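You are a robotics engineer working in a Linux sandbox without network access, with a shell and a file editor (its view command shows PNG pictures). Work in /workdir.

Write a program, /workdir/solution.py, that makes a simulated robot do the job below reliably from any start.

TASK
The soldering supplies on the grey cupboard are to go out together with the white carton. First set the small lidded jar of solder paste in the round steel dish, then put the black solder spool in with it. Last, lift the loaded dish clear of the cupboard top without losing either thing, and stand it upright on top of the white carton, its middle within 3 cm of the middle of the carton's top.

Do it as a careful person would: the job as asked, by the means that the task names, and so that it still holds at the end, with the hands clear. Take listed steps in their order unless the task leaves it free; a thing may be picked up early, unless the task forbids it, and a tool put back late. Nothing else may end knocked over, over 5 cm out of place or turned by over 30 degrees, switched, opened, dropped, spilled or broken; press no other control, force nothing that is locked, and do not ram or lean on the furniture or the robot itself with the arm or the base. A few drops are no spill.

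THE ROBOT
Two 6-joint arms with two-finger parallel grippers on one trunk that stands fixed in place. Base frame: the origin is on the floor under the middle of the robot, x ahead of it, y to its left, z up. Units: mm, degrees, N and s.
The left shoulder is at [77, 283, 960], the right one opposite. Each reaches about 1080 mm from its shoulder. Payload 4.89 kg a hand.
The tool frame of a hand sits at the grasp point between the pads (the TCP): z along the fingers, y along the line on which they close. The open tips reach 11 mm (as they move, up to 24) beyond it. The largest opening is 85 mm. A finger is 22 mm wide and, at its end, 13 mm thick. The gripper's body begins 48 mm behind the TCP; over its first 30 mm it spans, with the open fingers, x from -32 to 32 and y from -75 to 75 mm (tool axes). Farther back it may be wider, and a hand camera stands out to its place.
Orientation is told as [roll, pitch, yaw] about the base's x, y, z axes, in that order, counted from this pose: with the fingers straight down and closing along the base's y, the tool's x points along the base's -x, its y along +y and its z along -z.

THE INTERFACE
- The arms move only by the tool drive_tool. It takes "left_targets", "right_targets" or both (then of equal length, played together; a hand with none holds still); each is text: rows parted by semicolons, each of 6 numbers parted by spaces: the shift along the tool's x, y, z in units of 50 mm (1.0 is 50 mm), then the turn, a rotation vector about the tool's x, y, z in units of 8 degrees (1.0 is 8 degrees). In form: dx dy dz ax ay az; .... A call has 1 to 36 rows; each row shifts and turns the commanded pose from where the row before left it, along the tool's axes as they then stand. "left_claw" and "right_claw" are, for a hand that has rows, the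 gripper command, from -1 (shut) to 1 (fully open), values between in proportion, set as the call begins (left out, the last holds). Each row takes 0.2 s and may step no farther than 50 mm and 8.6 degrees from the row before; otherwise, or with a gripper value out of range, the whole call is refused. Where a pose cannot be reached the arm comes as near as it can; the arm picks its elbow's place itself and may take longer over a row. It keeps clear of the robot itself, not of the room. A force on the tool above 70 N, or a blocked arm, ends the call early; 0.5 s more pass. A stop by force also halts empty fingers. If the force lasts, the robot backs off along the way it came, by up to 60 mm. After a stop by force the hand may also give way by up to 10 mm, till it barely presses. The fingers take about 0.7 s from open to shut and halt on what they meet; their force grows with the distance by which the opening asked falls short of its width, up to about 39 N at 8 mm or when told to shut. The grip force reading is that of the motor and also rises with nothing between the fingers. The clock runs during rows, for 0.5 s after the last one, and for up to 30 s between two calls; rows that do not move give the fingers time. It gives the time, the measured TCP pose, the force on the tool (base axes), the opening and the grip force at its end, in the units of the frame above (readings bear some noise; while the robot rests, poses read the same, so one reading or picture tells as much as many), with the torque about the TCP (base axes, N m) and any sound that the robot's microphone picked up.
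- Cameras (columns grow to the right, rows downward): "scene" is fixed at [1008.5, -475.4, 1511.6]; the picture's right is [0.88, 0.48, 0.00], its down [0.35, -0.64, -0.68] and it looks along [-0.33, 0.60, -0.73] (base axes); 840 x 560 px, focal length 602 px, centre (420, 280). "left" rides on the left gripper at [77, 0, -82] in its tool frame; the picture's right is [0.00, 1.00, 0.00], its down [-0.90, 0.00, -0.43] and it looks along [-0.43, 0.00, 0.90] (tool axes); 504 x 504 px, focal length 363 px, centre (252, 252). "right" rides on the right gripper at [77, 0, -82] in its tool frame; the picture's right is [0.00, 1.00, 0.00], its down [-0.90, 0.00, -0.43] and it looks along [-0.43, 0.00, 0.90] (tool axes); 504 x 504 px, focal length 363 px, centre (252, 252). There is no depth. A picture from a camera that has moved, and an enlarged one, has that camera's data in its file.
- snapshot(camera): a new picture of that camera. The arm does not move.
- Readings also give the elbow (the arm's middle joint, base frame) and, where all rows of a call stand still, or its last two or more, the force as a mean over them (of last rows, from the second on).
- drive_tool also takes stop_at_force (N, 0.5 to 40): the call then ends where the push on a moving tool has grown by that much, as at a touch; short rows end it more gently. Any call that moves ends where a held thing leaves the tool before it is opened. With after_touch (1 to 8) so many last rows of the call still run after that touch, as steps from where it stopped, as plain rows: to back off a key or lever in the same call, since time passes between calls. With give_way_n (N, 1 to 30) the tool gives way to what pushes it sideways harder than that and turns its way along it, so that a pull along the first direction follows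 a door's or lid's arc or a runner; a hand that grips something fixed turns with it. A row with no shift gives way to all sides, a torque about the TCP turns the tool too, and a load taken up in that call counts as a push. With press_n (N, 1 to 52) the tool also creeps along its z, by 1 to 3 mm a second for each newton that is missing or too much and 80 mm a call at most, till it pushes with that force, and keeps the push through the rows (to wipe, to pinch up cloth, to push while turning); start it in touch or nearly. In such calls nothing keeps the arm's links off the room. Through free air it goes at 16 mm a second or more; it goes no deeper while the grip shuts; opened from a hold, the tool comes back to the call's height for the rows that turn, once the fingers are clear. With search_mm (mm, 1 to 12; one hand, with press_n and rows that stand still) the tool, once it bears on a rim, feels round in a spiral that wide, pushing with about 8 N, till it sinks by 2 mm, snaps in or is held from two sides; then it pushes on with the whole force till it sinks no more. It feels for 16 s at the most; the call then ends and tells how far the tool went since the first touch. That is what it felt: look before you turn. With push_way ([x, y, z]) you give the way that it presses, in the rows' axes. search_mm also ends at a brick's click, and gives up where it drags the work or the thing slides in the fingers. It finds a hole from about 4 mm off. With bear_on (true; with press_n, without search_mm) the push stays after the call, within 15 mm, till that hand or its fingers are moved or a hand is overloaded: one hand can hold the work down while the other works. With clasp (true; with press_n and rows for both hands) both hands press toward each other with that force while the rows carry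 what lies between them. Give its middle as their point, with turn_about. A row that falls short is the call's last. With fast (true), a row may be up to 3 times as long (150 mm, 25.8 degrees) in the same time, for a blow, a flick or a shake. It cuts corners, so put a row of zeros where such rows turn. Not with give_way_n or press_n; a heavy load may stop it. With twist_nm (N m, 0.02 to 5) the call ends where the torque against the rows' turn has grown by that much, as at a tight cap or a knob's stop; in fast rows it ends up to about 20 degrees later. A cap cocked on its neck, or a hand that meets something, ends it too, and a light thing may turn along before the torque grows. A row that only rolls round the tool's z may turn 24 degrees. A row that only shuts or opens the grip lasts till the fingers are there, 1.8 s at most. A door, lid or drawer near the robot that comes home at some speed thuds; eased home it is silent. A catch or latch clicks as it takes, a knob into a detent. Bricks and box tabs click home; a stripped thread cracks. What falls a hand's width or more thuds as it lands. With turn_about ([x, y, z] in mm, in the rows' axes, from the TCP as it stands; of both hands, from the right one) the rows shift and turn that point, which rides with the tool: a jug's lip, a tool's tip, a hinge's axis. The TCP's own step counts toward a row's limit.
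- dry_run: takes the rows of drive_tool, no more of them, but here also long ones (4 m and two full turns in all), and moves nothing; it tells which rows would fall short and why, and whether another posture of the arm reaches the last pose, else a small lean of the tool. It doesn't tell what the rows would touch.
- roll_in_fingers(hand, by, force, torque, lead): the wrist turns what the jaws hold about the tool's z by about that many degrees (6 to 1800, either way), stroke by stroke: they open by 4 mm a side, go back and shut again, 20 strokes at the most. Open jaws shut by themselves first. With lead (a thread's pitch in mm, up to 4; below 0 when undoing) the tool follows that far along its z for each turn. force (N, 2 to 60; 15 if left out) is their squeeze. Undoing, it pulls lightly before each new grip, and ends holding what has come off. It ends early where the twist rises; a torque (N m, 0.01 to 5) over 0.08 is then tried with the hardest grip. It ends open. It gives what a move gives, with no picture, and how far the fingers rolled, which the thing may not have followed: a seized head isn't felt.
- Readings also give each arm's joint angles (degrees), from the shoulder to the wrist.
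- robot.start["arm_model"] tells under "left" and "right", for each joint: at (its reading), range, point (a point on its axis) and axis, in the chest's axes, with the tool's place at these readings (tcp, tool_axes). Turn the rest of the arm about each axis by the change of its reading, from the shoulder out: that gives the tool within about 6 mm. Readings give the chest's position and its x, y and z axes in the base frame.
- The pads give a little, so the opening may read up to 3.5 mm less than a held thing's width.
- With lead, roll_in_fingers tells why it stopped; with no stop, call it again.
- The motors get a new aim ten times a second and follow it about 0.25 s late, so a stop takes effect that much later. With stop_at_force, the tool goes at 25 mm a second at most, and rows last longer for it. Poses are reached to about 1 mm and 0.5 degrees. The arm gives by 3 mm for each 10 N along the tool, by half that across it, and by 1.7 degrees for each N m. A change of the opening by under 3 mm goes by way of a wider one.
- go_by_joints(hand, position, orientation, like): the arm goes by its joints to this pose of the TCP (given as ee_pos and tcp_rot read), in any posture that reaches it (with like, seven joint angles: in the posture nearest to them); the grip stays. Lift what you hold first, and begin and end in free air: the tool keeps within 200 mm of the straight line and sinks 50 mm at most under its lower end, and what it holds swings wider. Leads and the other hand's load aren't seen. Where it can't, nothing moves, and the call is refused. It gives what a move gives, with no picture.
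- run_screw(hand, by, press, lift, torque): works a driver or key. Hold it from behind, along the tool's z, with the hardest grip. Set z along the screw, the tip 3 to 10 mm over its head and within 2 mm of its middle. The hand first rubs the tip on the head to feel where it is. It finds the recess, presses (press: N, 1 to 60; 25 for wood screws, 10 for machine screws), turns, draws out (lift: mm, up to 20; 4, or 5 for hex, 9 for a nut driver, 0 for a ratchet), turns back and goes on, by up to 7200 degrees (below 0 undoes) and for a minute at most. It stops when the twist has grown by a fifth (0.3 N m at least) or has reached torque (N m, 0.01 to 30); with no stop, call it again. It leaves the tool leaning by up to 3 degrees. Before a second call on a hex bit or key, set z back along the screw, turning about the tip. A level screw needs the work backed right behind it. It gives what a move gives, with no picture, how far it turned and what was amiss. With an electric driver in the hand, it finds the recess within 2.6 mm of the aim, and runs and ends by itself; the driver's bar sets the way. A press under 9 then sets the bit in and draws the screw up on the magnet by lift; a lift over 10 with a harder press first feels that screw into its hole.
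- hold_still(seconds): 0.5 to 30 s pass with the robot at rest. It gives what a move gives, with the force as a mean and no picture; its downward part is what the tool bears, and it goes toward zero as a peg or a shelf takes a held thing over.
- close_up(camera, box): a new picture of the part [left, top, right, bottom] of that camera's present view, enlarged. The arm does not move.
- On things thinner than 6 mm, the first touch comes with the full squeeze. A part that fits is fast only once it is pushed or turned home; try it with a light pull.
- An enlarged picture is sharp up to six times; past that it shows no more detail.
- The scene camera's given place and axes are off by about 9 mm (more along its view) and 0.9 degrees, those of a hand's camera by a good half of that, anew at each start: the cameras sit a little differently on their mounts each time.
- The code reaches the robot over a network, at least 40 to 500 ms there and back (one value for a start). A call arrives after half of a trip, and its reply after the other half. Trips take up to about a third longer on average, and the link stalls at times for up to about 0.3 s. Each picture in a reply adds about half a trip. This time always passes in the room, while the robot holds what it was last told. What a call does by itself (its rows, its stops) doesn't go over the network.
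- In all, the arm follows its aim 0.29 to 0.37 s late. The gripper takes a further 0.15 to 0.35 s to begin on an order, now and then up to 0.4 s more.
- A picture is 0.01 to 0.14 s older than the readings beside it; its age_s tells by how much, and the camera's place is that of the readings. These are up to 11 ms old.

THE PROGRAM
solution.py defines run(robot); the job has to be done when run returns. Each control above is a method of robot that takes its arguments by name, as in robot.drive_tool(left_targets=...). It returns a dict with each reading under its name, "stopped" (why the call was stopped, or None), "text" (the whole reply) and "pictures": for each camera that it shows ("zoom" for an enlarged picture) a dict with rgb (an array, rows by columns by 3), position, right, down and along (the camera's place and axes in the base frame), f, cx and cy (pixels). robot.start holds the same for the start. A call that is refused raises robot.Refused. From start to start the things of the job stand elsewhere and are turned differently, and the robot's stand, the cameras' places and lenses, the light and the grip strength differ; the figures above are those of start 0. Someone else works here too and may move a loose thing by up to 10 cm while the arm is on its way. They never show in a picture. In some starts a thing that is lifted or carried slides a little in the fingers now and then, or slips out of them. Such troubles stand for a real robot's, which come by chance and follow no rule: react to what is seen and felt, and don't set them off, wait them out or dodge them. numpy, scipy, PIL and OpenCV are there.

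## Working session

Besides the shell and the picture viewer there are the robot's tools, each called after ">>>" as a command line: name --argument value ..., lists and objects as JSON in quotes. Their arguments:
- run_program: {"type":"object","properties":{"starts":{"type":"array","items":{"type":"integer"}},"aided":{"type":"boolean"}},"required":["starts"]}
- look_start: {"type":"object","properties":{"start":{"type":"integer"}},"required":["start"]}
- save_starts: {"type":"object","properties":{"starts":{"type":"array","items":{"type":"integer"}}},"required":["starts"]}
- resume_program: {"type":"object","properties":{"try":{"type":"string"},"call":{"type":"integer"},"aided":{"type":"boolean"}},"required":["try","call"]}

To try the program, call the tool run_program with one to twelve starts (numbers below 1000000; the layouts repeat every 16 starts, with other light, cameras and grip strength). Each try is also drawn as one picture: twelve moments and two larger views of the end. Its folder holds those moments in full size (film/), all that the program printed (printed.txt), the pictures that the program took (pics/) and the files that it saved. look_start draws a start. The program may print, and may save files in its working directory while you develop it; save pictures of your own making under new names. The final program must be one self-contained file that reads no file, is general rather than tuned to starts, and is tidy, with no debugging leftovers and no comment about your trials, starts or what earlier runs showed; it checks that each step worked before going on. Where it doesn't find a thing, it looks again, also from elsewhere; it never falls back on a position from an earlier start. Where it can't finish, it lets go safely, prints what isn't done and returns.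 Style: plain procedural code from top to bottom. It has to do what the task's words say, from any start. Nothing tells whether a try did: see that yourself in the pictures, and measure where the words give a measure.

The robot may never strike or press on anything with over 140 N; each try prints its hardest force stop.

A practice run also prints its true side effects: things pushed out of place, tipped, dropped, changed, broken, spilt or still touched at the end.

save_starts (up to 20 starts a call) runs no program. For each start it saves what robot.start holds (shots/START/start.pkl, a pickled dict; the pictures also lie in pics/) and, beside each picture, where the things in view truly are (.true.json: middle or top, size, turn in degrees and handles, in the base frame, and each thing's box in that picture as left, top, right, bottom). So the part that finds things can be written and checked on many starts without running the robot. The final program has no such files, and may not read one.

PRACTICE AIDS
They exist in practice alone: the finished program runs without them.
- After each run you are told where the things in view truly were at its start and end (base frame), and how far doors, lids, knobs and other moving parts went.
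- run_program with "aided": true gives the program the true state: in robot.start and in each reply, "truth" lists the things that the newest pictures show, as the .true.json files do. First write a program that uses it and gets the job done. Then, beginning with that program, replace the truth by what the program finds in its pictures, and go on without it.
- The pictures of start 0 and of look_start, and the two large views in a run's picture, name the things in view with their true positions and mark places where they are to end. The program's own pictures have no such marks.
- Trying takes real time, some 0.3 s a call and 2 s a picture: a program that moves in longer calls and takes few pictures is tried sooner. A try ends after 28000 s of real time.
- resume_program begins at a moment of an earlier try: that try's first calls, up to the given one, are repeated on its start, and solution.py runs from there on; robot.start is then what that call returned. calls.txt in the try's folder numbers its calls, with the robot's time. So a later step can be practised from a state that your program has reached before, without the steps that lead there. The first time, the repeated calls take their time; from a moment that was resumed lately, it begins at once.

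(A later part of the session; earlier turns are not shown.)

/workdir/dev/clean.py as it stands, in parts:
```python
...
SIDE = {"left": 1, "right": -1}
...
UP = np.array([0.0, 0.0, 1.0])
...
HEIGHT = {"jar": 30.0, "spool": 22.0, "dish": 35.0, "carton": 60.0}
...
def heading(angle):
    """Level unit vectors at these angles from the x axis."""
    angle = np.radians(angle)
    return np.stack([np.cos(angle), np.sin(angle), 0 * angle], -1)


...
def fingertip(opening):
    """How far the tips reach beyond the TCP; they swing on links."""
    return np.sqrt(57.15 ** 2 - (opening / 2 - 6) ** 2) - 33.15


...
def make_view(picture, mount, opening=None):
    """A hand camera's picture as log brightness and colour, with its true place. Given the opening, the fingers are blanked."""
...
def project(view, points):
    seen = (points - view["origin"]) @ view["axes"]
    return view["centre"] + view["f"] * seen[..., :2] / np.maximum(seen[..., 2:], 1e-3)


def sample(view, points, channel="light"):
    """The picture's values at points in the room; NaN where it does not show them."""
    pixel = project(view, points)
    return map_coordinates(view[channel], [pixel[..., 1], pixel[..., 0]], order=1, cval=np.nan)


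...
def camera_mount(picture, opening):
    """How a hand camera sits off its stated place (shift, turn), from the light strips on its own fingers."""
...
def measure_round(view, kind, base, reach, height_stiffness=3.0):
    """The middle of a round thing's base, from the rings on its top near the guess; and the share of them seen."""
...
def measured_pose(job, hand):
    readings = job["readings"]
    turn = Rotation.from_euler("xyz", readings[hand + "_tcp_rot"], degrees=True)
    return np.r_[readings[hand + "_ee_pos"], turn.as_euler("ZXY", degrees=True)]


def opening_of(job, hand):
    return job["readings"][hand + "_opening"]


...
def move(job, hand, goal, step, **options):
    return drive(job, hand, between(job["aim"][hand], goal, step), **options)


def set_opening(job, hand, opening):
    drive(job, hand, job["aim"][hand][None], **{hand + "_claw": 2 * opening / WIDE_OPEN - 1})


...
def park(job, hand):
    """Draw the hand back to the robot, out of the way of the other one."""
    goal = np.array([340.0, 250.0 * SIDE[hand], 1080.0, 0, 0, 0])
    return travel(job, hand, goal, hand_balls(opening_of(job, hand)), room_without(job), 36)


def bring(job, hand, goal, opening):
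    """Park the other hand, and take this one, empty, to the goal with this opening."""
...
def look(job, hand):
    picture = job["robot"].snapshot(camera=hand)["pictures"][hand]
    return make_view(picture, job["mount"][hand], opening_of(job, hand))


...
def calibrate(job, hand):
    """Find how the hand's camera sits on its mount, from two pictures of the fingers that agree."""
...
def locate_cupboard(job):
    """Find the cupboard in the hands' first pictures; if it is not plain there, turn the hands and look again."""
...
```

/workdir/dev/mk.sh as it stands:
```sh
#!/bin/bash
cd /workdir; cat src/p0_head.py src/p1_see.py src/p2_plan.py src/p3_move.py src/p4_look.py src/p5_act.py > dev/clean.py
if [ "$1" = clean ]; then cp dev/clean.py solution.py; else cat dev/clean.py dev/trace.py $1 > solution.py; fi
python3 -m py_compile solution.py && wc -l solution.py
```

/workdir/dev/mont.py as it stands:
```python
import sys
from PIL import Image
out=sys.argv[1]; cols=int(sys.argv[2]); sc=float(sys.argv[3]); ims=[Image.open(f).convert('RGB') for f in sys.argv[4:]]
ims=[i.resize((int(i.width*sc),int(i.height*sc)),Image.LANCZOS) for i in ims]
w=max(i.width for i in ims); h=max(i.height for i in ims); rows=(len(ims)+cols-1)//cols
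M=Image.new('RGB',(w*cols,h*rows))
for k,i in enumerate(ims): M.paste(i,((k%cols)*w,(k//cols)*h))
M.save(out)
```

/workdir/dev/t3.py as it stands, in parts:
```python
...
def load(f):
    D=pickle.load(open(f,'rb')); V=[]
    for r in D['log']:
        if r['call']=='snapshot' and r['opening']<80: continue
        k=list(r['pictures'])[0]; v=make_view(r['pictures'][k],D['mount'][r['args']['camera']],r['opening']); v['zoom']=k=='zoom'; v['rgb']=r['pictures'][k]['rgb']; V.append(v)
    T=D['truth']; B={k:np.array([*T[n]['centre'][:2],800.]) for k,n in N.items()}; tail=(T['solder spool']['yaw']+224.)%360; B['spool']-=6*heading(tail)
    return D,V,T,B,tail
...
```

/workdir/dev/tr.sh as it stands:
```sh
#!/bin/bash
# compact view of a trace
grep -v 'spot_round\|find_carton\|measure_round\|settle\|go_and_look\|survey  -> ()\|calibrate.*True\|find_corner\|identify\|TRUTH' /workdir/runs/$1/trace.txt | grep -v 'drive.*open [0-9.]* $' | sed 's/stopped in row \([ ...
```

```bash
cd /workdir; dev/tr.sh 013_start57 | head -36; echo; grep -v 'spot_round\|settle' runs/013_start59/trace.txt | awk '$1>80' | cut -c1-170 | head -70
```

```text
 49.8 plan_move jar dish_spots -> (4.60 {left 0 -10 [-4.1 0.0 -34.4] 48.00 0.41 10.00} [811.6 40.4 804.0 -10.0 0.0]) (3s)
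 65.1 still_there jar -> [0.9 -0.2 -0.1] 
 73.1 take_hold jar -> True 
 77.7 still_there dish -> [0.9 -0.2 -0.0] 
 77.7 target_moved dish -> False 
 84.4    drive left [816.4, 39.9, 838.7] [-0.1, -10.1, -9.7] F [-0.5, 0.0, 1.3] open 34.5 touch 7
 90.0 set_down {left 0 -10 [-3.4 0.0 -35.7] 48.00 0.41 10.00} [812.5 40.2 803.9] -> True 
107.6 route left [792.3 228.6 1037.6 35.0 0.0 -10.0] ([681.4 334.7 1037.6 35.0 0.0 -25.0] [716.4 334.7 938.7 35.0 0.0 -25.0]) 
117.3 route left [720.4 350.7 944.7 25.0 0.0 -20.0] ([729.7 304.5 944.7 80.0 0.0 -25.0] [764.7 304.5 938.7 80.0 0.0 -25.0]) 
123.6 plan_move spool dish_spots -> (inf None None) 
123.6 plan_move spool table_spots -> (11.70 {left 0 40 [-18.6 0.0 -31.6] 53.50 3.61 -110.00} [792.0 195.0 800.0 -70.0 0.8]) (4s)
123.6 plan_drag spool -> (0.82 left [764.7 370.3 845.7 30.0 0.0 -50.0] [-45.0 0.0 0.0]) 
123.6 route left [764.7 304.5 938.7 80.0 0.0 -25.0] None [770.7 359.9 873.5 -110.0 0.0 40.0]
123.6 take_hold spool -> False (5s)
151.6 route left [792.3 228.6 1037.6 35.0 0.0 -10.0] ([681.6 334.8 1037.6 35.0 0.0 -25.0] [716.6 334.8 938.8 35.0 0.0 -25.0]) 
161.3 route left [720.1 350.3 944.7 25.0 0.0 -20.0] ([729.3 304.5 944.7 80.0 0.0 -25.0] [764.3 304.5 938.7 80.0 0.0 -25.0]) 
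167.7 plan_move spool dish_spots -> (inf None None) (2s)
167.7 plan_move spool table_spots -> (11.75 {left 0 40 [-18.6 0.0 -31.6] 53.50 3.61 -110.00} [792.0 195.0 800.0 -70.0 0.8]) (4s)
167.7 plan_drag spool -> (0.82 left [764.9 370.3 845.7 30.0 0.0 -50.0] [-45.0 0.0 0.0]) 
167.7 route left [764.3 304.5 938.7 80.0 0.0 -25.0] None [770.9 360.0 873.5 -110.0 0.0 40.0]
167.7 take_hold spool -> False (6s)
197.2 route left [792.3 228.6 1037.6 35.0 0.0 -10.0] ([681.4 334.8 1037.6 35.0 0.0 -25.0] [716.4 334.8 938.8 35.0 0.0 -25.0]) 
207.2 route left [720.2 350.5 944.7 25.0 0.0 -20.0] ([729.7 304.6 944.7 80.0 0.0 -25.0] [764.7 304.6 938.7 80.0 0.0 -25.0]) 
213.6 plan_move spool dish_spots -> (inf None None) (2s)
213.6 plan_move spool table_spots -> (11.70 {left 0 40 [-18.6 0.0 -31.6] 53.50 3.61 -110.00} [792.0 195.0 800.0 -70.0 0.8]) (4s)
213.6 plan_drag spool -> (0.82 left [764.8 370.2 845.7 30.0 0.0 -50.0] [-45.0 0.0 0.0]) 
213.6 route left [764.7 304.6 938.7 80.0 0.0 -25.0] None [770.8 359.8 873.5 -110.0 0.0 40.0]
213.6 take_hold spool -> False (6s)
243.0 plan_move spool dish_spots -> (inf None None) (2s)
243.0 plan_move spool table_spots -> (11.70 {left 0 40 [-18.6 0.0 -31.6] 53.50 3.61 -110.00} [792.0 195.0 800.0 -70.0 0.8]) (4s)
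243.0 plan_drag spool -> (0.81 left [764.7 370.0 845.7 30.0 0.0 -50.0] [-45.0 0.0 0.0]) 
243.0 route left [792.3 228.6 1037.6 35.0 0.0 -10.0] None [770.7 359.6 873.5 -110.0 0.0 40.0]
243.0 take_hold spool -> False (5s)
270.2 route left [792.3 228.6 1037.6 35.0 0.0 -10.0] ([681.3 334.7 1037.6 35.0 0.0 -25.0] [716.3 334.7 938.7 35.0 0.0 -25.0]) 
280.0 route left [720.2 350.4 944.7 25.0 0.0 -20.0] ([729.6 304.4 944.7 80.0 0.0 -25.0] [764.6 304.4 938.7 80.0 0.0 -25.0]) 
286.3 plan_move spool dish_spots -> (inf None None) (2s)

 83.9    drive right [665.2, 205.0, 869.6] [0.2, -39.9, 0.0] F [-0.3, 0.5, -0.4] open 43.7 
 85.3    TRUTH ('jar', [488.0, 45.0, 818.0], -100.0, 0) ('dish', [512.0, 41.0, 818.0], 91.0, 0) ('spool', [673.0, 209.0, 815.0], -90.0, 0) ('screens', [500.0, -150.0, 830
 85.3 measure_round spool [678.5 204.2 800.0] -> ([682.6 204.0 799.8] 0.81) 
 85.3 still_there spool -> [4.1 -0.2 -0.2] 
 85.3    drive right [665.2, 205.0, 869.6] [0.2, -39.9, 0.0] F [0.5, -0.2, 0.6] open 4.3 
 90.8    drive right [674.1, 204.6, 848.6] [0.1, -39.9, 0.0] F [-0.8, 0.1, 0.0] open 4.5 stopped in row 8 (right hand): the force on the tool changed by as much as was as
 93.2    drive right [629.6, 204.1, 847.1] [0.0, -40.2, 0.0] F [1.0, 0.0, 4.7] open 4.5 
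 98.2 drag spool -> None 
107.5    TRUTH ('jar', [488.0, 45.0, 818.0], -100.0, 0) ('dish', [512.0, 41.0, 818.0], 91.0, 0) ('spool', [638.0, 208.0, 815.0], -88.0, 0) ('screens', [500.0, -150.0, 830
107.5 go_and_look [565.0 72.0 820.0] 340 0 -> (left .) 
107.5 find_carton  -> {carton [501.0 -151.0 800.0] 90.64} 
107.5 identify carton -> {carton [501.0 -151.0 800.0] 90.64} 
107.5 measure_round dish [511.0 38.0 800.0] -> ([513.1 40.6 800.0] 0.99) 
107.5 identify dish -> {dish [513.1 40.6 800.0] 0.00} 
107.5 measure_round jar [488.3 45.4 804.0] -> ([488.7 45.0 804.0] 1.00) 
107.5 identify jar -> {jar [488.7 45.0 804.0] 0.00} 
107.5 measure_round spool [644.0 203.0 800.0] -> ([644.1 203.3 800.0] 0.85) 
107.5 identify spool -> {spool [644.1 203.3 800.0] 139.00 True} 
107.5 survey  -> () 
107.5 plan_move spool dish_spots -> (7.19 {right 0 -20 [11.0 0.0 -32.1] 53.50 0.73 -20.00} [527.4 32.4 804.0 -30.0 -0.0]) (3s)
119.6    drive right [634.8, 206.9, 871.5] [-0.1, -20.0, -19.9] F [0.3, -0.4, 0.4] open 53.1 
121.2    TRUTH ('jar', [488.0, 45.0, 818.0], -100.0, 0) ('dish', [512.0, 41.0, 818.0], 91.0, 0) ('spool', [638.0, 208.0, 815.0], -88.0, 0) ('screens', [500.0, -150.0, 830
121.2 measure_round spool [644.1 203.3 800.0] -> ([644.5 202.8 799.6] 0.54) 
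121.2 still_there spool -> None 
121.2 take_hold spool -> False 
124.2    drive right [505.5, 72.6, 1047.7] [-0.2, -0.3, -0.2] F [0.8, -0.8, 0.5] open 85.2 
126.8    TRUTH ('jar', [488.0, 45.0, 818.0], -100.0, 0) ('dish', [512.0, 41.0, 818.0], 91.0, 0) ('spool', [638.0, 208.0, 815.0], -88.0, 0) ('screens', [500.0, -150.0, 830
126.8 go_and_look [565.0 72.0 820.0] 340 0 -> (right .) 
126.8 find_carton  -> {carton [502.0 -149.2 800.0] 90.47} 
126.8 identify carton -> {carton [502.0 -149.2 800.0] 90.47} 
126.8 measure_round dish [512.0 38.0 800.0] -> ([513.9 40.8 799.9] 0.42) 
126.8 identify dish -> None 
126.8 measure_round jar [491.0 45.0 800.0] -> ([490.7 45.1 800.0] 1.00) 
126.8 identify jar -> {jar [490.7 45.1 800.0] 0.00} 
126.8 measure_round spool [643.0 202.0 800.0] -> ([643.3 202.3 800.0] 0.65) 
126.8 identify spool -> {spool [643.3 202.3 800.0] 136.00 True} 
132.5    TRUTH ('jar', [488.0, 45.0, 818.0], -100.0, 0) ('dish', [512.0, 41.0, 818.0], 91.0, 0) ('spool', [638.0, 208.0, 815.0], -88.0, 0) ('screens', [500.0, -150.0, 830
132.5 go_and_look [565.0 -138.0 820.0] 340 0 -> (right .) 
132.5 measure_round dish [503.0 17.0 800.0] -> ([494.1 20.8 800.0] 0.28) 
132.5 identify dish -> None 
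137.9    TRUTH ('jar', [488.0, 45.0, 818.0], -100.0, 0) ('dish', [512.0, 41.0, 818.0], 91.0, 0) ('spool', [638.0, 208.0, 815.0], -88.0, 0) ('screens', [500.0, -150.0, 830
137.9 go_and_look [575.0 282.0 820.0] 340 20 -> (right .) 
137.9 identify dish -> None 
141.9    TRUTH ('jar', [488.0, 45.0, 818.0], -100.0, 0) ('dish', [512.0, 41.0, 818.0], 91.0, 0) ('spool', [638.0, 208.0, 815.0], -88.0, 0) ('screens', [500.0, -150.0, 830
141.9 go_and_look [625.0 92.0 820.0] 340 -30 -> (right .) 
141.9 measure_round dish [515.0 47.0 800.0] -> ([514.5 40.6 799.9] 0.35) 
141.9 identify dish -> None 
147.1    TRUTH ('jar', [488.0, 45.0, 818.0], -100.0, 0) ('dish', [512.0, 41.0, 818.0], 91.0, 0) ('spool', [638.0, 208.0, 815.0], -88.0, 0) ('screens', [500.0, -150.0, 830
147.1 go_and_look [495.0 142.0 820.0] 340 45 -> (right .) 
147.1 measure_round dish [511.0 45.0 800.0] -> ([512.5 41.7 799.9] 0.35) 
147.1 identify dish -> None 
151.6    TRUTH ('jar', [488.0, 45.0, 818.0], -100.0, 0) ('dish', [512.0, 41.0, 818.0], 91.0, 0) ('spool', [638.0, 208.0, 815.0], -88.0, 0) ('screens', [500.0, -150.0, 830
151.6 go_and_look [605.0 -98.0 820.0] 340 30 -> (right .) 
151.6 measure_round dish [511.0 35.0 800.0] -> ([515.1 40.3 800.0] 0.33) 
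151.6 identify dish -> None 
155.6    TRUTH ('jar', [488.0, 45.0, 818.0], -100.0, 0) ('dish', [512.0, 41.0, 818.0], 91.0, 0) ('spool', [638.0, 208.0, 815.0], -88.0, 0) ('screens', [500.0, -150.0, 830
155.6 go_and_look [565.0 -278.0 820.0] 340 0 -> (right .) 
155.6 measure_round dish [499.0 -303.0 860.0] -> ([490.5 -300.2 860.0] 0.24) 
155.6 identify dish -> None 
161.6    TRUTH ('jar', [488.0, 45.0, 818.0], -100.0, 0) ('dish', [512.0, 41.0, 818.0], 91.0, 0) ('spool', [638.0, 208.0, 815.0], -88.0, 0) ('screens', [500.0, -150.0, 830
161.6 go_and_look [635.0 322.0 820.0] 340 0 -> (right .) 
161.6 measure_round dish [712.0 255.0 800.0] -> ([716.7 254.8 800.0] 0.31) 
161.6 identify dish -> None 
161.6 survey  -> (dish) (6s)
```

```bash
cd /workdir; P=runs/013_start59/pics; ls $P | grep png | tr '\n' ' '; grep calibrate runs/013_start59/trace.txt; python3 -c "
import pickle; D=pickle.load(open('runs/013_start59/log.pkl','rb')); print(D['mount'],D['corner'])"
```

```text
000_left.png 000_right.png 000_scene.png 002_left.png 004_left.png 007_right.png 009_right.png 016_left.png 017_zoom.png 018_zoom.png 019_zoom.png 023_left.png 024_zoom.png 028_left.png 039_left.png 040_left.png 053_left.png 055_zoom.png 056_zoom.png 057_zoom.png 061_left.png 062_zoom.png 067_right.png 081_left.png 082_zoom.png 084_zoom.png 085_zoom.png 090_right.png 095_right.png 096_zoom.png 097_zoom.png 099_zoom.png 102_right.png 103_zoom.png 107_right.png 110_right.png 111_zoom.png 115_right.png 116_zoom.png 119_right.png 120_zoom.png 124_right.png 125_zoom.png 128_right.png 129_zoom.png   3.8 calibrate left -> True 
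  8.5 calibrate right -> True 
{'left': array([ 0.40212812,  0.08730339,  5.69640611, -0.36528097,  0.11202567,
       -0.25443744]), 'right': array([ 4.40242366e+00, -6.01171744e+00, -1.18268968e+01, -2.27272814e-02,
        3.29808303e-01, -5.60522307e-05])} [435. 422.   0.]
```

```bash
cd /workdir; P=runs/013_start59/pics; python3 dev/mont.py dev/a.png 3 0.85 $P/082_zoom.png $P/096_zoom.png $P/099_zoom.png $P/090_right.png $P/095_right.png $P/007_right.png; cat $P/095_right.json; cat $P/081_left.json
```

```text
{"position": [430.6, 73.3, 1126.3], "right": [0.0031, 1.0, -0.0045], "down": [0.9, -0.0008, 0.4358], "along": [0.4358, -0.0054, -0.9], "f": 362.6, "cx": 252.0, "cy": 252.0, "age_s": 0.125}{"position": [433.7, 72.0, 1133.4], "right": [0.0048, 1.0, 0.0002], "down": [0.9027, -0.0044, 0.4303], "along": [0.4303, -0.0019, -0.9027], "f": 362.6, "cx": 252.0, "cy": 252.0, "age_s": 0.14}
```

View /workdir/dev/a.png

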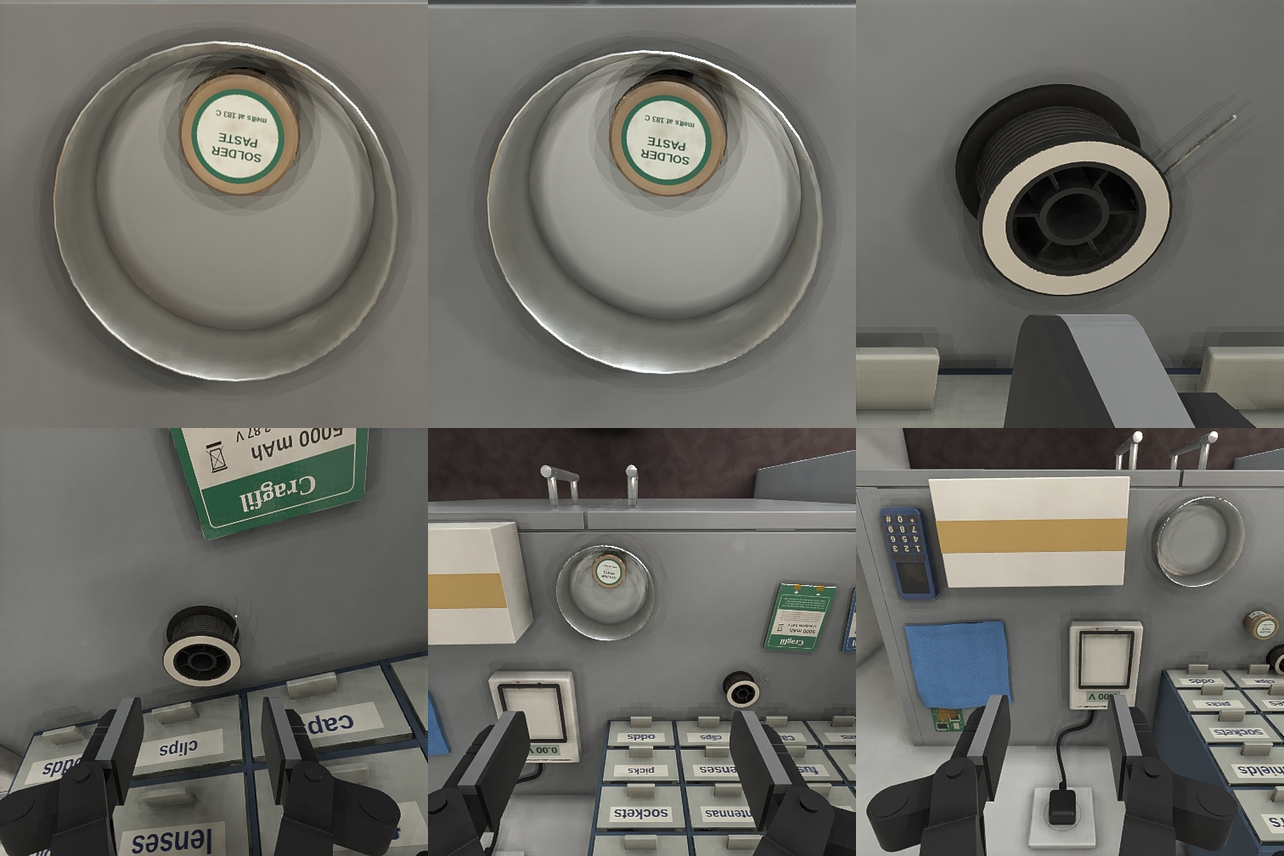

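```bash
cd /workdir; cat > dev/t9.py <<'E'
import pickle,sys,json,glob
from PIL import Image
exec(open('dev/clean.py').read())
np.set_printoptions(precision=2,suppress=True,linewidth=200)
def load(f):
    j=json.load(open(f[:-4]+'.json')); j={k:np.array(v) if isinstance(v,list) else v for k,v in j.items()}; j['rgb']=np.array(Image.open(f).convert('RGB')); return j
for run in sys.argv[1:]:
    D=pickle.load(open(f'runs/{run}/log.pkl','rb')); print(run,D['mount'])
    for r in D['log']:
        h=r['args']['camera']; p=r['pictures'][h if r['call']=='snapshot' else 'zoom']
        if r['call']=='snapshot': T={t['name']:t for t in r['truth']}; continue
        v=make_view(p,D['mount'][h],r['opening'])
        for kind,n in (('dish','steel dish'),('jar','solder paste jar'),('spool','solder spool')):
            if n not in T: continue
            b=np.array(T[n]['centre'],float); b[2]-={'dish':18,'jar':14,'spool':15}[kind]
            if kind=='spool': b-=6*heading(T[n]['yaw']+224.)
            if abs(project(v,b+HEIGHT[kind]*UP)-252).max()<40 and abs(np.linalg.norm(b-v['origin'])/v['f']*252/{"jar": 30, "spool": 48, "dish": 64}[kind]-1.1)<.3:
                a,s=measure_round(v,kind,b,3); c,s2=measure_round(v,kind,b,3,0.01)
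                print('  ',r['time'],h,kind,a-b,round(s,2),'free',c-b,round(s2,2))
E
python3 dev/t9.py 013_start59 012_start52 012_start51 | head -70
```

```text
013_start59 {'left': array([ 0.4 ,  0.09,  5.7 , -0.37,  0.11, -0.25]), 'right': array([  4.4 ,  -6.01, -11.83,  -0.02,   0.33,  -0.  ])}
   20.3 left dish [ 1.07 -0.41 -0.01] 0.96 free [ 1.09 -0.43 -0.1 ] 0.97
   20.3 left spool [ 2.11 -0.58  0.01] 0.62 free [ 1.59 -0.82  0.66] 0.62
   26.7 left spool [1.65 0.03 0.12] 1.0 free [ 1.06 -0.37  0.9 ] 1.0
   68.6 left dish [ 0.9  -0.38  0.02] 0.96 free [ 0.87 -0.36  0.15] 0.96
   68.6 left jar [ 0.46 -0.02  0.01] 1.0 free [0.38 0.02 0.46] 1.0
   68.6 left spool [ 2.1  -0.41  0.01] 0.61 free [ 1.3  -0.78  1.02] 0.61
   74.6 left spool [ 1.38 -0.48  0.05] 1.0 free [ 1.15 -0.65  0.35] 1.0
   107.5 left dish [ 1.13 -0.36  0.02] 0.99 free [ 1.11 -0.34  0.1 ] 0.99
   107.5 left jar [0.68 0.04 0.01] 1.0 free [0.6  0.08 0.45] 1.0
   107.5 left spool [ 1.75 -0.49  0.03] 0.85 free [ 1.27 -0.79  0.74] 0.85
   126.8 right dish [ 2.61  0.48 -0.09] 0.42 free [ 3.01 -0.1  -3.25] 0.96
   126.8 right jar [ 1.81  0.57 -0.04] 1.0 free [ 2.45  0.28 -2.8 ] 1.0
   126.8 right spool [ 0.99 -1.57 -0.04] 0.65 free [ 3.1  -0.3  -3.28] 0.66
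   141.9 right dish [ 2.11  0.57 -0.08] 0.44 free [ 2.69 -1.15 -3.25] 0.92
   147.1 right dish [ 0.22  1.61 -0.05] 0.39 free [ 2.47  1.31 -3.9 ] 0.93
   151.6 right dish [ 1.4  -1.52 -0.05] 0.38 free [ 2.55  1.37 -4.08] 0.86
012_start52 {'left': array([ 0.31,  3.06, -2.73,  0.  ,  0.19,  0.17]), 'right': array([ 0.32, -5.74, -8.07,  0.12, -0.16,  0.25])}
   21.2 left dish [ 0.87 -0.63 -0.  ] 0.96 free [ 0.88 -0.63 -0.02] 0.96
   21.2 left spool [ 0.64 -0.59 -0.01] 1.0 free [ 0.68 -0.54 -0.18] 1.0
   65.6 left dish [ 1.03 -0.51 -0.01] 0.83 free [ 1.05 -0.52 -0.05] 0.83
   65.6 left jar [ 0.7   0.04 -0.01] 1.0 free [ 0.97 -0.01 -0.9 ] 1.0
   65.6 left spool [ 0.55 -0.43  0.  ] 1.0 free [ 0.53 -0.46  0.09] 1.0
   102.5 left dish [ 0.91 -0.29 -0.  ] 0.86 free [ 0.94 -0.3  -0.04] 0.88
   102.5 left jar [ 0.41 -0.43 -0.02] 1.0 free [ 0.72 -0.55 -1.01] 1.0
   102.5 left spool [ 1.84 -0.56 -0.01] 1.0 free [ 1.92 -0.57 -0.2 ] 1.0
   158.5 right jar [ 1.22 -0.52  0.03] 1.0 free [ 0.51 -0.52  1.41] 1.0
   158.5 right spool [ 2.16 -0.71  0.09] 0.96 free [ 1.21 -0.76  1.53] 0.94
   170.3 right dish [ 2.78 -0.25  0.09] 0.69 free [ 2.48 -0.2   0.73] 0.85
   170.3 right spool [ 2.47 -0.73  0.1 ] 0.98 free [ 1.65 -0.75  1.67] 0.97
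012_start51 {'left': array([-5.2 , -3.93, -0.02,  0.  , -0.12,  0.35]), 'right': array([ 0.74, -2.27, -0.03, -0.09, -0.86,  1.13])}
   17.3 left dish [-0.45  0.5  -0.11] 0.89 free [-0.26  0.46 -0.86] 0.93
   17.3 left spool [ 0.02  1.5  -0.01] 0.61 free [ 0.43  1.77 -0.58] 0.61
   23.5 left spool [ 0.15  1.5  -0.04] 1.0 free [ 0.37  1.67 -0.38] 1.0
   65.8 left dish [-0.41  0.29 -0.08] 0.93 free [-0.29  0.28 -0.55] 0.92
   65.8 left jar [-0.41  0.35 -0.  ] 1.0 free [-0.41  0.35 -0.  ] 1.0
   65.8 left spool [ 0.31  1.39 -0.01] 0.68 free [ 0.46  1.49 -0.22] 0.68
   81.8 left dish [-0.58  0.56 -0.12] 0.9 free [-0.39  0.53 -0.92] 0.92
   81.8 left jar [-0.58  0.57 -0.  ] 1.0 free [-0.51  0.58 -0.41] 1.0
   81.8 left spool [-0.1   0.96 -0.04] 1.0 free [ 0.3   1.17 -0.72] 1.0
   136.7 left dish [-0.06  0.79 -0.12] 0.93 free [ 0.13  0.76 -0.89] 0.96
   136.7 left jar [-0.53  0.36 -0.  ] 1.0 free [-0.48  0.36 -0.31] 1.0
   136.7 left spool [ 0.28  1.25 -0.02] 1.0 free [ 0.56  1.41 -0.51] 1.0
   177.4 left dish [-0.23  0.17 -0.12] 0.92 free [-0.05  0.15 -0.83] 0.93
   177.4 left jar [-0.72  0.51 -0.  ] 1.0 free [-0.68  0.52 -0.27] 1.0
   177.4 left spool [ 0.29  1.42 -0.03] 1.0 free [ 0.46  1.42 -0.64] 1.0
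   217.5 left dish [ 0.13  0.7  -0.04] 0.58 free [ 2.84  0.76 -1.86] 0.72
   217.5 left jar [-0.62  0.61 -0.03] 1.0 free [ 0.09  0.64 -0.77] 1.0
   217.5 left spool [ 0.95  0.82 -0.06] 0.94 free [ 1.58  0.83 -0.61] 0.94
   265.8 right dish [-0.86  1.46 -0.1 ] 0.67 free [-0.08  1.54 -1.71] 0.79
```

```bash
cd /workdir; cat > dev/t10.py <<'E'
exec(open('dev/t9.py').read().split('for run in')[0])
run='013_start59'; D=pickle.load(open(f'runs/{run}/log.pkl','rb'))
for r in D['log']:
    h=r['args']['camera']
    if r['call']=='snapshot' and h=='right' and r['time']<125:
        T={t['name']:t for t in r['truth']}; v=make_view(r['pictures'][h],D['mount'][h],r['opening'])
        b=np.array(T['solder spool']['centre'],float); b[2]-=15; b-=6*heading(T['solder spool']['yaw']+224.)
        a,s=measure_round(v,'spool',b,3); c,s2=measure_round(v,'spool',b,3,0.01); print(r['time'],r['opening'],np.linalg.norm(b-v['origin']),a-b,s,c-b,s2)
        print('   mount',camera_mount(r['pictures'][h],r['opening']))
for f,o in (('007',44),('009',64)):
    p=load(f'runs/{run}/pics/{f}_right.png')
    for d in (-.5,0,.5): print(f,o+d,camera_mount(p,o+d))
E
python3 dev/t10.py; head -12 runs/013_start59/trace.txt | cut -c1-150; head -14 runs/013_start59/calls.txt | cut -c1-200
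```

```text
6.6 43.8 554.1091568352965 [ 1.59 -2.18 -0.  ] 0.1736111111111111 [ 11.99  11.86 -18.19] 0.2013888888888889
   mount (array([  4.1 ,  -6.07, -11.57,  -0.1 ,   0.42,  -0.12]), np.float64(0.9558823529411765))
8.5 64.1 554.1095425679209 [ 1.59 -2.18 -0.  ] 0.1736111111111111 [ 12.68  12.85 -19.5 ] 0.19444444444444445
   mount (array([  4.7 ,  -5.96, -12.09,   0.06,   0.24,   0.12]), np.float64(1.0))
85.3 43.7 155.1280986526524 [ 5.52 -0.68 -0.2 ] 0.8055555555555556 [ 6.23 -0.71 -0.53] 0.8402777777777778
   mount (array([  4.26,  -6.47, -11.29,  -0.34,   0.35,  -0.12]), np.float64(0.9411764705882353))
121.2 53.1 170.61667885527473 [ 2.24 -1.06 -0.39] 0.5694444444444444 [ 4.26 -1.88 -2.28] 0.9722222222222222
   mount (array([  4.73,  -6.8 , -11.56,  -0.46,   0.22,   0.15]), np.float64(0.9705882352941176))
007 43.5 (array([  4.12,  -6.02, -10.91,  -0.17,   0.4 ,  -0.15]), np.float64(0.9705882352941176))
007 44 (array([  4.14,  -5.99, -11.98,   0.01,   0.41,  -0.14]), np.float64(0.9705882352941176))
007 44.5 (array([  4.16,  -6.56, -12.89,  -0.14,   0.42,  -0.13]), np.float64(0.9852941176470589))
009 63.5 (array([  4.4 ,  -6.34, -11.03,  -0.3 ,   0.35,   0.07]), np.float64(0.9558823529411765))
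009 64 (array([  4.88,  -5.93, -11.93,   0.04,   0.16,   0.15]), np.float64(1.0))
009 64.5 (array([  4.88,  -5.91, -12.75,   0.17,   0.17,   0.15]), np.float64(1.0))
  0.0    drive left [405.0, 246.8, 1088.1] [0.0, 0.0, 0.0] F [0.1, 0.0, 0.2] open 44.6 
  1.6    TRUTH ('jar', [620.0, 150.0, 814.0], -90.0, 0) ('dish', [512.0, 41.0, 818.0], 91.0, 0) ('spool', [673.0, 209.0, 815.0], -90.0, 0) ('screens',
  1.6    drive left [405.0, 246.8, 1088.1] [0.0, 0.0, 0.0] F [-0.3, 0.3, 0.0] open 64.4 
  3.8    TRUTH ('jar', [620.0, 150.0, 814.0], -90.0, 0) ('dish', [512.0, 41.0, 818.0], 91.0, 0) ('spool', [673.0, 209.0, 815.0], -90.0, 0) ('screens',
  3.8 calibrate left -> True 
  3.8    drive right [548.1, -116.3, 1114.1] [0.0, 0.0, 0.0] F [-0.7, 0.2, 0.7] open 43.8 
  6.6    TRUTH ('jar', [620.0, 150.0, 814.0], -90.0, 0) ('dish', [512.0, 41.0, 818.0], 91.0, 0) ('spool', [673.0, 209.0, 815.0], -90.0, 0) ('screens',
  6.6    drive right [548.1, -116.3, 1114.1] [0.0, 0.0, 0.0] F [-0.5, 0.7, -0.6] open 64.1 
  8.5    TRUTH ('jar', [620.0, 150.0, 814.0], -90.0, 0) ('dish', [512.0, 41.0, 818.0], 91.0, 0) ('spool', [673.0, 209.0, 815.0], -90.0, 0) ('screens',
  8.5 calibrate right -> True 
  8.5 find_corner  -> ([435.0 420.0 0.0] 0.14) (2s)
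  8.5 find_corner  -> ([436.0 422.0 0.0] 0.13) 
1 1.6 s drive_tool
2 1.8 s snapshot
3 3.8 s drive_tool
4 4.0 s snapshot
5 6.6 s drive_tool
6 6.8 s snapshot
7 8.5 s drive_tool
8 8.7 s snapshot
9 13.8 s drive_tool
10 16.8 s drive_tool
11 19.3 s drive_tool
12 20.3 s drive_tool
13 20.5 s snapshot
14 21.6 s close_up
```

```bash
cd /workdir; cat > dev/t11.py <<'E'
exec(open('dev/t9.py').read().split('for run in')[0])
run='013_start59'; D=pickle.load(open(f'runs/{run}/log.pkl','rb')); ims=[]
for h,f,o in (('right','007',43.8),('left','002',44.6)):
    p=load(f'runs/{run}/pics/{f}_{h}.png'); S=3
    im=cv2.resize(p['rgb'],None,fx=S,fy=S,interpolation=cv2.INTER_CUBIC); im=(255*(im/255.)**.6).astype(np.uint8)
    for dz,col in ((0,(255,0,0)),(-3.4,(0,255,0))):
        v=make_view(p,D['mount'][h]+[0,0,dz,0,0,0]); tip,half=fingertip(o),o/2
        for side in (-1,1):
            P=[(11,side*(half+y),z) for y in (1.45,6.65) for z in (tip-37.3,tip-25,tip-9)]+[(-11,side*half,tip),(11,side*half,tip)]
            for q in project(v,v['tcp']+np.array(P)@v['tool'].T): cv2.circle(im,tuple(int(x) for x in np.rint((q+.5)*S-.5)),2,col,-1)
    ims.append(im[290*S:440*S,110*S:400*S])
cv2.imwrite('dev/a.png',np.vstack(ims)[...,::-1])
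E
python3 dev/t11.py
```

```text
(no output)
```

View /workdir/dev/a.png

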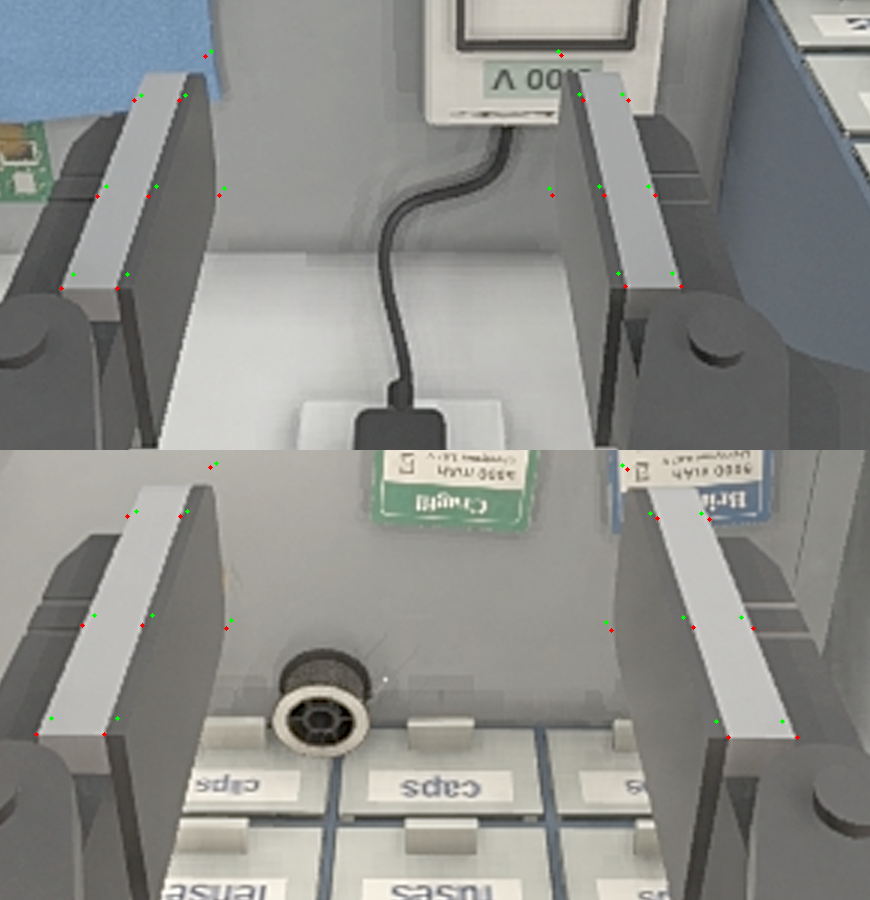

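```bash
cd /workdir; cat > dev/t12.py <<'E'
exec(open('dev/t9.py').read().split('for run in')[0])
run='013_start59'; D=pickle.load(open(f'runs/{run}/log.pkl','rb')); ims=[]
for h,f in (('right','095'),('left','081')):
    p=load(f'runs/{run}/pics/{f}_{h}.png'); g=cv2.GaussianBlur(p['rgb'].mean(2),(0,0),.8)
    v=make_view(p,D['mount'][h]); c=D['corner']
    for x in (0,19):
        ys=np.arange(-560,-130,20.); out=[]
        for y in ys:
            o=np.arange(-7,7,.1); s=sample(v,c+np.c_[x+o,0*o+y,0*o+800])
            if np.isfinite(s).all(): out.append(o[np.argmin(np.gradient(s)) if x==0 else np.argmin(s)])
        print(h,x,np.array(out).round(1))
    ims.append(p['rgb'])
cv2.imwrite('dev/a.png',np.hstack(ims)[...,::-1])
E
python3 dev/t12.py
```

```text
right 0 [2.9 2.9 2.9 3.4 2.9 3.  3.  1.4 3.  3.  3.  3.  3.  3.  3.1 3.1 3.1 3.1 3.1 3.1 3.1]
right 19 [-7.  -7.  -7.  -7.   6.9  1.5  1.5  1.5 -1.7 -0.1 -0.1 -0.  -0.  -0.  -0.  -0.  -0.   1.6  1.7  0.1  0.1  0.1]
left 0 [1.5 1.5 1.5 2.  1.5 2.  1.5 1.5 1.5 1.5 1.5 1.5 1.5 2.  1.5 1.9 1.5 1.5 1.5 1.9]
left 19 [-1.1 -3.4  4.3  6.9 -1.1 -1.  -1.  -1.1 -0.4 -0.4 -0.4 -1.1 -0.4 -0.4 -0.4 -0.4 -0.4 -0.4 -0.4 -0.4]
```

```bash
cd /workdir; dev/tr.sh 013_start61 200 | head -50; python3 dev/t9.py 013_start61 013_start56 013_start57 012_start50 012_start53| grep 'dish\|start' | awk '{k=$1 ~ /start/ ? NR : $2 run; if ($1 ~ /start/) {run=$1; print} else if (c[k]++<2) print}'
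```

```text
 17.3 plan_move jar dish_spots -> (3.87 {left 0 -20 [-2.5 0.0 -35.2] 48.00 0.73 -10.00} [876.2 -20.8 804.0 -10.0 0.0]) 
 24.9 still_there jar -> [-1.4 -0.7 -0.0] 
 31.7 take_hold jar -> True 
 35.9 still_there dish -> [-0.9 0.0 0.1] 
 35.9 target_moved dish -> False 
 43.4    drive left [877.6, -21.6, 839.8] [-0.1, -20.1, -10.1] F [0.2, 0.8, 0.4] open 34.5 touch 8
 48.8 set_down {left 0 -20 [-2.4 -0.0 -36.1] 48.00 0.73 -10.00} [875.3 -20.8 804.1] -> True 
 53.1 plan_move spool dish_spots -> (inf None None) 
 53.1 plan_move spool table_spots -> (inf None None) 
 53.1 plan_drag spool -> (0.68 left [989.4 29.6 847.4 -15.0 0.0 -40.0] [-42.3 15.4 0.0]) 
 60.1 still_there spool -> [-1.4 -0.4 0.3] 
 64.7    drive left [987.1, 27.5, 847.5] [0.2, -39.9, -15.0] F [0.7, -0.2, 1.3] open 4.2 touch 11
 72.2 drag spool -> None 
 77.4 plan_move spool dish_spots -> (inf None None) (2s)
 77.4 plan_move spool table_spots -> (12.05 {left 0 -20 [5.1 0.0 -32.1] 53.50 0.36 10.00} [943.0 95.0 800.0 -50.0 1.8]) (4s)
 77.4 plan_drag spool -> (0.60 left [953.8 40.5 848.2 0.0 0.0 -30.0] [-42.3 15.4 0.0]) 
 90.7 still_there spool -> [-1.2 -0.0 0.1] 
 98.3 take_hold spool -> True 
110.6    drive left [940.4, 97.9, 832.5] [0.1, -20.2, -50.2] F [-0.6, 0.6, 0.2] open 41.0 touch 5
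115.7 set_down {left 0 -20 [4.1 0.0 -31.5] 53.50 0.36 10.00} [943.0 95.0 800.0] -> True 
120.6 plan_move spool dish_spots -> (inf None None) (2s)
120.6 plan_move spool table_spots -> (6.29 {left 0 -10 [7.9 0.0 -31.3] 53.50 0.41 -30.00} [879.0 111.0 800.0 -110.0 1.3]) (4s)
120.6 plan_drag spool -> (0.54 left [939.6 94.7 848.2 0.0 0.0 -30.0] [-45.0 0.0 0.0]) 
133.0 still_there spool -> [-1.0 -0.7 0.1] 
141.0 take_hold spool -> True 
154.7    drive left [881.7, 115.9, 832.1] [0.0, -10.0, -109.7] F [-0.3, 0.8, -0.1] open 40.9 touch 7
160.0 set_down {left 0 -10 [7.5 0.0 -31.7] 53.50 0.41 -30.00} [879.0 111.0 800.0] -> True 
166.4 plan_move spool dish_spots -> (7.50 {left 0 -20 [11.0 0.0 -32.1] 53.50 0.73 60.00} [912.4 -37.3 804.0 -40.0 -0.0]) (4s)
176.4 still_there spool -> [-1.2 0.6 0.1] 
186.4 take_hold spool -> True 
195.0 still_there dish -> [-1.2 -0.3 0.1] 
195.0 target_moved dish -> False 
202.6    drive left [903.0, -29.8, 836.0] [0.1, -20.0, -40.3] F [-0.1, 0.4, -0.4] open 40.6 touch 8
208.2 set_down {left 0 -20 [10.2 -0.1 -31.5] 53.50 0.73 60.00} [911.2 -37.7 804.1] -> True 
212.7 plan_move dish carton_spots -> (4.45 {left -8.30 -20 [4.4 -48.0 -36.0] 18.50 0.36 -30.00} [857.7 -202.6 860.0 0.0 0.0]) 
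220.2 still_there dish -> [-0.9 -0.4 0.1] 
229.4 take_hold dish -> True 
234.4 target_moved carton -> False 
241.4    drive left [854.6, -154.6, 895.9] [-8.7, -19.7, 2.7] F [-0.2, 0.6, 0.3] open 6.3 touch 7
246.4 set_down {left -8.30 -20 [4.4 -48.0 -36.0] 18.50 0.36 -30.00} [857.6 -201.9 860.0] -> True 
013_start61 {'left': array([-1.27, -0.09, -2.09, -0.5 , -0.34, -0.21]), 'right': array([ 5.71,  2.54,  1.45, -0.03, -0.65,  0.14])}
   17.3 left dish [ 1.31 -0.07  0.04] 0.89 free [ 1.12 -0.    0.32] 0.89
   53.1 left dish [ 1.42  0.13 -0.  ] 0.79 free [ 1.43  0.12 -0.02] 0.79
   256.5 right dish [ 2.62 -1.71  0.1 ] 0.74 free [ 2.22 -1.68  0.76] 0.82
013_start56 {'left': array([-2.62, -7.69, -6.91, -0.54,  0.39,  0.18]), 'right': array([-0.49,  2.43, -1.77, -0.33, -0.19,  0.08])}
   18.9 left dish [-0.29  0.14 -0.07] 0.96 free [-0.09  0.1  -0.55] 0.99
   58.3 left dish [ 0.08 -0.23 -0.06] 0.82 free [ 0.3  -0.29 -0.52] 0.85
013_start57 {'left': array([-0.47, -1.58, -3.49,  0.03,  0.55, -0.44]), 'right': array([-1.11, -1.41, -8.94,  0.2 , -0.17, -0.18])}
   19.5 left dish [-0.29  0.19 -0.04] 0.99 free [-0.2   0.16 -0.27] 1.0
   94.9 left dish [-0.01  0.07 -0.03] 0.89 free [ 0.08  0.04 -0.26] 0.89
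012_start50 {'left': array([ 6.81,  4.25, 10.  , -0.3 ,  0.26,  0.76]), 'right': array([-1.35, -0.49, -2.55, -0.26,  0.2 , -0.61])}
   16.6 left dish [0.8  0.67 0.02] 0.99 free [0.75 0.69 0.17] 0.99
   51.7 left dish [ 0.9   0.75 -0.02] 0.89 free [ 0.96  0.73 -0.17] 0.89
   144.4 right dish [ 1.23 -0.39 -0.05] 0.79 free [ 1.54 -0.41 -0.58] 0.79
012_start53 {'left': array([ 2.31,  0.87, -1.86, -0.3 , -0.2 ,  0.16]), 'right': array([-6.16,  5.29,  4.51,  0.5 , -0.16, -0.19])}
   22.3 left dish [ 0.41  0.97 -0.05] 0.97 free [ 0.49  0.95 -0.36] 0.97
   72.4 left dish [ 0.77  1.42 -0.06] 0.97 free [ 0.85  1.39 -0.42] 0.97
```

```bash
cd /workdir; cat > dev/x1.py <<'E'

def work(job):
    for hand in SIDE: calibrate(job, hand)
    locate_cupboard(job); print(job['mount'], job['corner'])
    for hand in ('right', 'left'):
        job['busy'] = hand
        for o in (30, 44, 64, 80):
            set_opening(job, hand, o); p = job["robot"].snapshot(camera=hand)["pictures"][hand]
            print(hand, o, opening_of(job, hand), camera_mount(p, opening_of(job, hand)))
        bring(job, hand, np.array([520., 150, 870, 0, 0, 0]), 20)
        move(job, hand, np.array([520., 150, 835, 0, 0, 0]), 10)
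        move(job, hand, np.array([520., 150, 812, 0, 0, 0]), 1, stop_at_force=2)
        print(hand, 'touch', measured_pose(job, hand), 800 + fingertip(opening_of(job, hand)))
        move(job, hand, np.array([520., 150, 900, 0, 0, 0]), 20)
        bring(job, hand, np.array([620., 150, 880, 0, 0, -10]), 56)
        print(measure_round(look(job, hand), 'jar', np.array([620., 150, 800]), 4, 0.01))
        move(job, hand, np.array([616., 150, 835, 0, 0, -10]), 10); set_opening(job, hand, 0)
        print(hand, 'grip', opening_of(job, hand), measured_pose(job, hand))
        print(measure_round(look(job, hand), 'jar', np.array([620., 150, 800]), 4, 0.01))
        set_opening(job, hand, 56); move(job, hand, np.array([616., 150, 900, 0, 0, -10]), 10)
        park(job, hand)
    return 'x'
E
dev/mk.sh dev/x1.py
```

```text
1094 solution.py
```

>>> run_program --starts '[59]' --aided true

```text
start 59: the program ran to its end; ended at 81 s after 54 calls; force stops 0; side effects: none; picture: runs/014_start59/film.png
truly, at the start (base frame, mm): solder paste jar middle [620.0, 150.0, 814.0], turned -90.0 degrees; steel dish middle [512.0, 41.0, 818.0], turned 91.0 degrees; solder spool middle [673.0, 209.0, 815.0], turned -90.0 degrees; sealed carton of phone screens middle [500.0, -150.0, 830.0], turned 91.0 degrees; buzzers drawer middle [769.0, 77.0, 1026.0], slid to 0.0 (shut 0.0, open 113.0); flat battery middle [550.0, 260.0, 802.0], turned -94.0 degrees; shields drawer middle [769.0, 77.0, 974.0], slid to -0.0 (shut 0.0, open 113.0); new battery middle [550.0, 350.0, 802.0], turned -84.0 degrees; battery charger middle [690.0, -60.0, 813.0], turned -90.0 degrees; battery charger plug middle [843.0, -120.0, 930.0], turned -90.0 degrees; earphone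 socket middle [765.0, 62.0, 915.0], turned 22.0 degrees; phone speaker middle [738.0, 165.0, 1019.0], turned -80.0 degrees; sockets drawer middle [769.0, 77.0, 922.0], slid to -0.0 (shut 0.0, open 113.0); lid middle [620.0, 150.0, 825.0], turned -90.0 degrees; charging port board middle [738.0, 255.0, 966.0], turned -90.0 degrees; blue keypad phone middle [530.0, -310.0, 806.0], turned -90.0 degrees
truly, at the end (base frame, mm): solder paste jar middle [620.0, 148.0, 814.0], turned -90.0 degrees; steel dish middle [512.0, 41.0, 818.0], turned 91.0 degrees; solder spool middle [673.0, 209.0, 815.0], turned -90.0 degrees; sealed carton of phone screens middle [500.0, -150.0, 830.0], turned 91.0 degrees; blue keypad phone middle [530.0, -310.0, 806.0], turned -90.0 degrees; flat battery middle [550.0, 260.0, 802.0], turned -94.0 degrees; new battery middle [550.0, 350.0, 802.0], turned -84.0 degrees; lid middle [620.0, 148.0, 825.0], turned -90.0 degrees; phone speaker middle [738.0, 165.0, 1019.0], turned -80.0 degrees; charging port board middle [738.0, 255.0, 966.0], turned -90.0 degrees; sim trays drawer middle [769.0, 255.0, 1026.0], slid to 0.0 (shut 0.0, open 113.0); speakers drawer middle [769.0, 166.0, 1026.0], slid to -0.0 (shut 0.0, open 113.0); ports drawer middle [769.0, 255.0, 974.0], slid to 0.0 (shut 0.0, open 113.0); screws drawer middle [769.0, 344.0, 1026.0], slid to 0.0 (shut 0.0, open 113.0); wiping cloth middle [694.0, -272.0, 803.0]
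truly, parts that move: buzzers drawer slides from 0 (shut) to 113 (open) mm: 0 at the start, 0 to 0 on the way, 0 at the end; shields drawer slides from 0 (shut) to 113 (open) mm: -0 at the start, -0 to -0 on the way, -0 at the end; sockets drawer slides from 0 (shut) to 113 (open) mm: -0 at the start, -0 to -0 on the way, -0 at the end; speakers drawer slides from 0 (shut) to 113 (open) mm: -0 at the start, -0 to -0 on the way, -0 at the end; picks drawer slides from 0 (shut) to 113 (open) mm: 0 at the start, 0 to 0 on the way, 0 at the end; lenses drawer slides from 0 (shut) to 113 (open) mm: -0 at the start, -0 to -0 on the way, -0 at the end; clips drawer slides from 0 (shut) to 113 (open) mm: -0 at the start, -0 to -0 on the way, -0 at the end; antennas drawer slides from 0 (shut) to 113 (open) mm: -0 at the start, -0 to -0 on the way, -0 at the end
{'left': array([ 0.32314048,  0.15934273,  5.67803632, -0.31625252,  0.15226737,
       -0.26939102]), 'right': array([ 4.40243560e+00, -6.01168804e+00, -1.18269007e+01, -2.27117406e-02,
        3.29803424e-01, -5.36524230e-05])} [435. 421.   0.]
right 30 30.1 (array([  4.57704207,  -5.60341728, -12.0127611 ,   0.24042462,
         0.23177948,  -0.03913373]), np.float64(0.9852941176470589))
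right 44 44.0 (array([  4.00865793,  -6.39488779, -11.87540591,  -0.2142639 ,
         0.45728954,  -0.16775489]), np.float64(0.9558823529411765))
right 64 63.8 (array([  4.54741515,  -6.25293785, -11.52576657,  -0.18603145,
         0.29821889,   0.10635899]), np.float64(1.0))
right 80 79.9 (array([  4.73553921,  -6.54737943, -11.61980465,  -0.25432373,
         0.20033936,   0.0820905 ]), np.float64(0.9558823529411765))
right touch [519.7 150.2 824.2  -0.    0.    0. ] 823.8801017007685
(array([624.02686028, 150.15628776, 796.72358382]), np.float64(0.9861111111111112))
right grip 35.0 [ 6.15100000e+02  1.48700000e+02  8.35700000e+02 -1.71929270e-02
 -9.85109311e-02 -9.90001478e+00]
(array([624.17416097, 148.90462467, 796.73325407]), np.float64(0.875))
left 30 30.5 (array([ 0.81534029,  0.37594585,  5.52242867, -0.16392296, -0.06332191,
       -0.0506898 ]), np.float64(1.0))
left 44 44.4 (array([ 0.64103509,  0.18769031,  5.80569119, -0.31531382, -0.01938413,
       -0.22674276]), np.float64(0.9852941176470589))
left 64 64.2 (array([ 0.48782463,  0.63976253,  6.07536993, -0.0894852 ,  0.08903711,
       -0.20391784]), np.float64(1.0))
left 80 80.4 (array([ 0.32075548,  0.2766924 ,  5.90618031, -0.29321497,  0.12789225,
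       -0.32740973]), np.float64(0.9852941176470589))
left touch [519.9 151.4 824.1  -0.    0.    0. ] 823.8701718692605
(array([621.08980324, 148.45775243, 799.61911325]), np.float64(1.0))
left grip 35.2 [615.7 148.2 836.1  -0.    0.   -9.9]
(array([621.29794098, 148.33920011, 799.73484767]), np.float64(0.8333333333333334))
x
```

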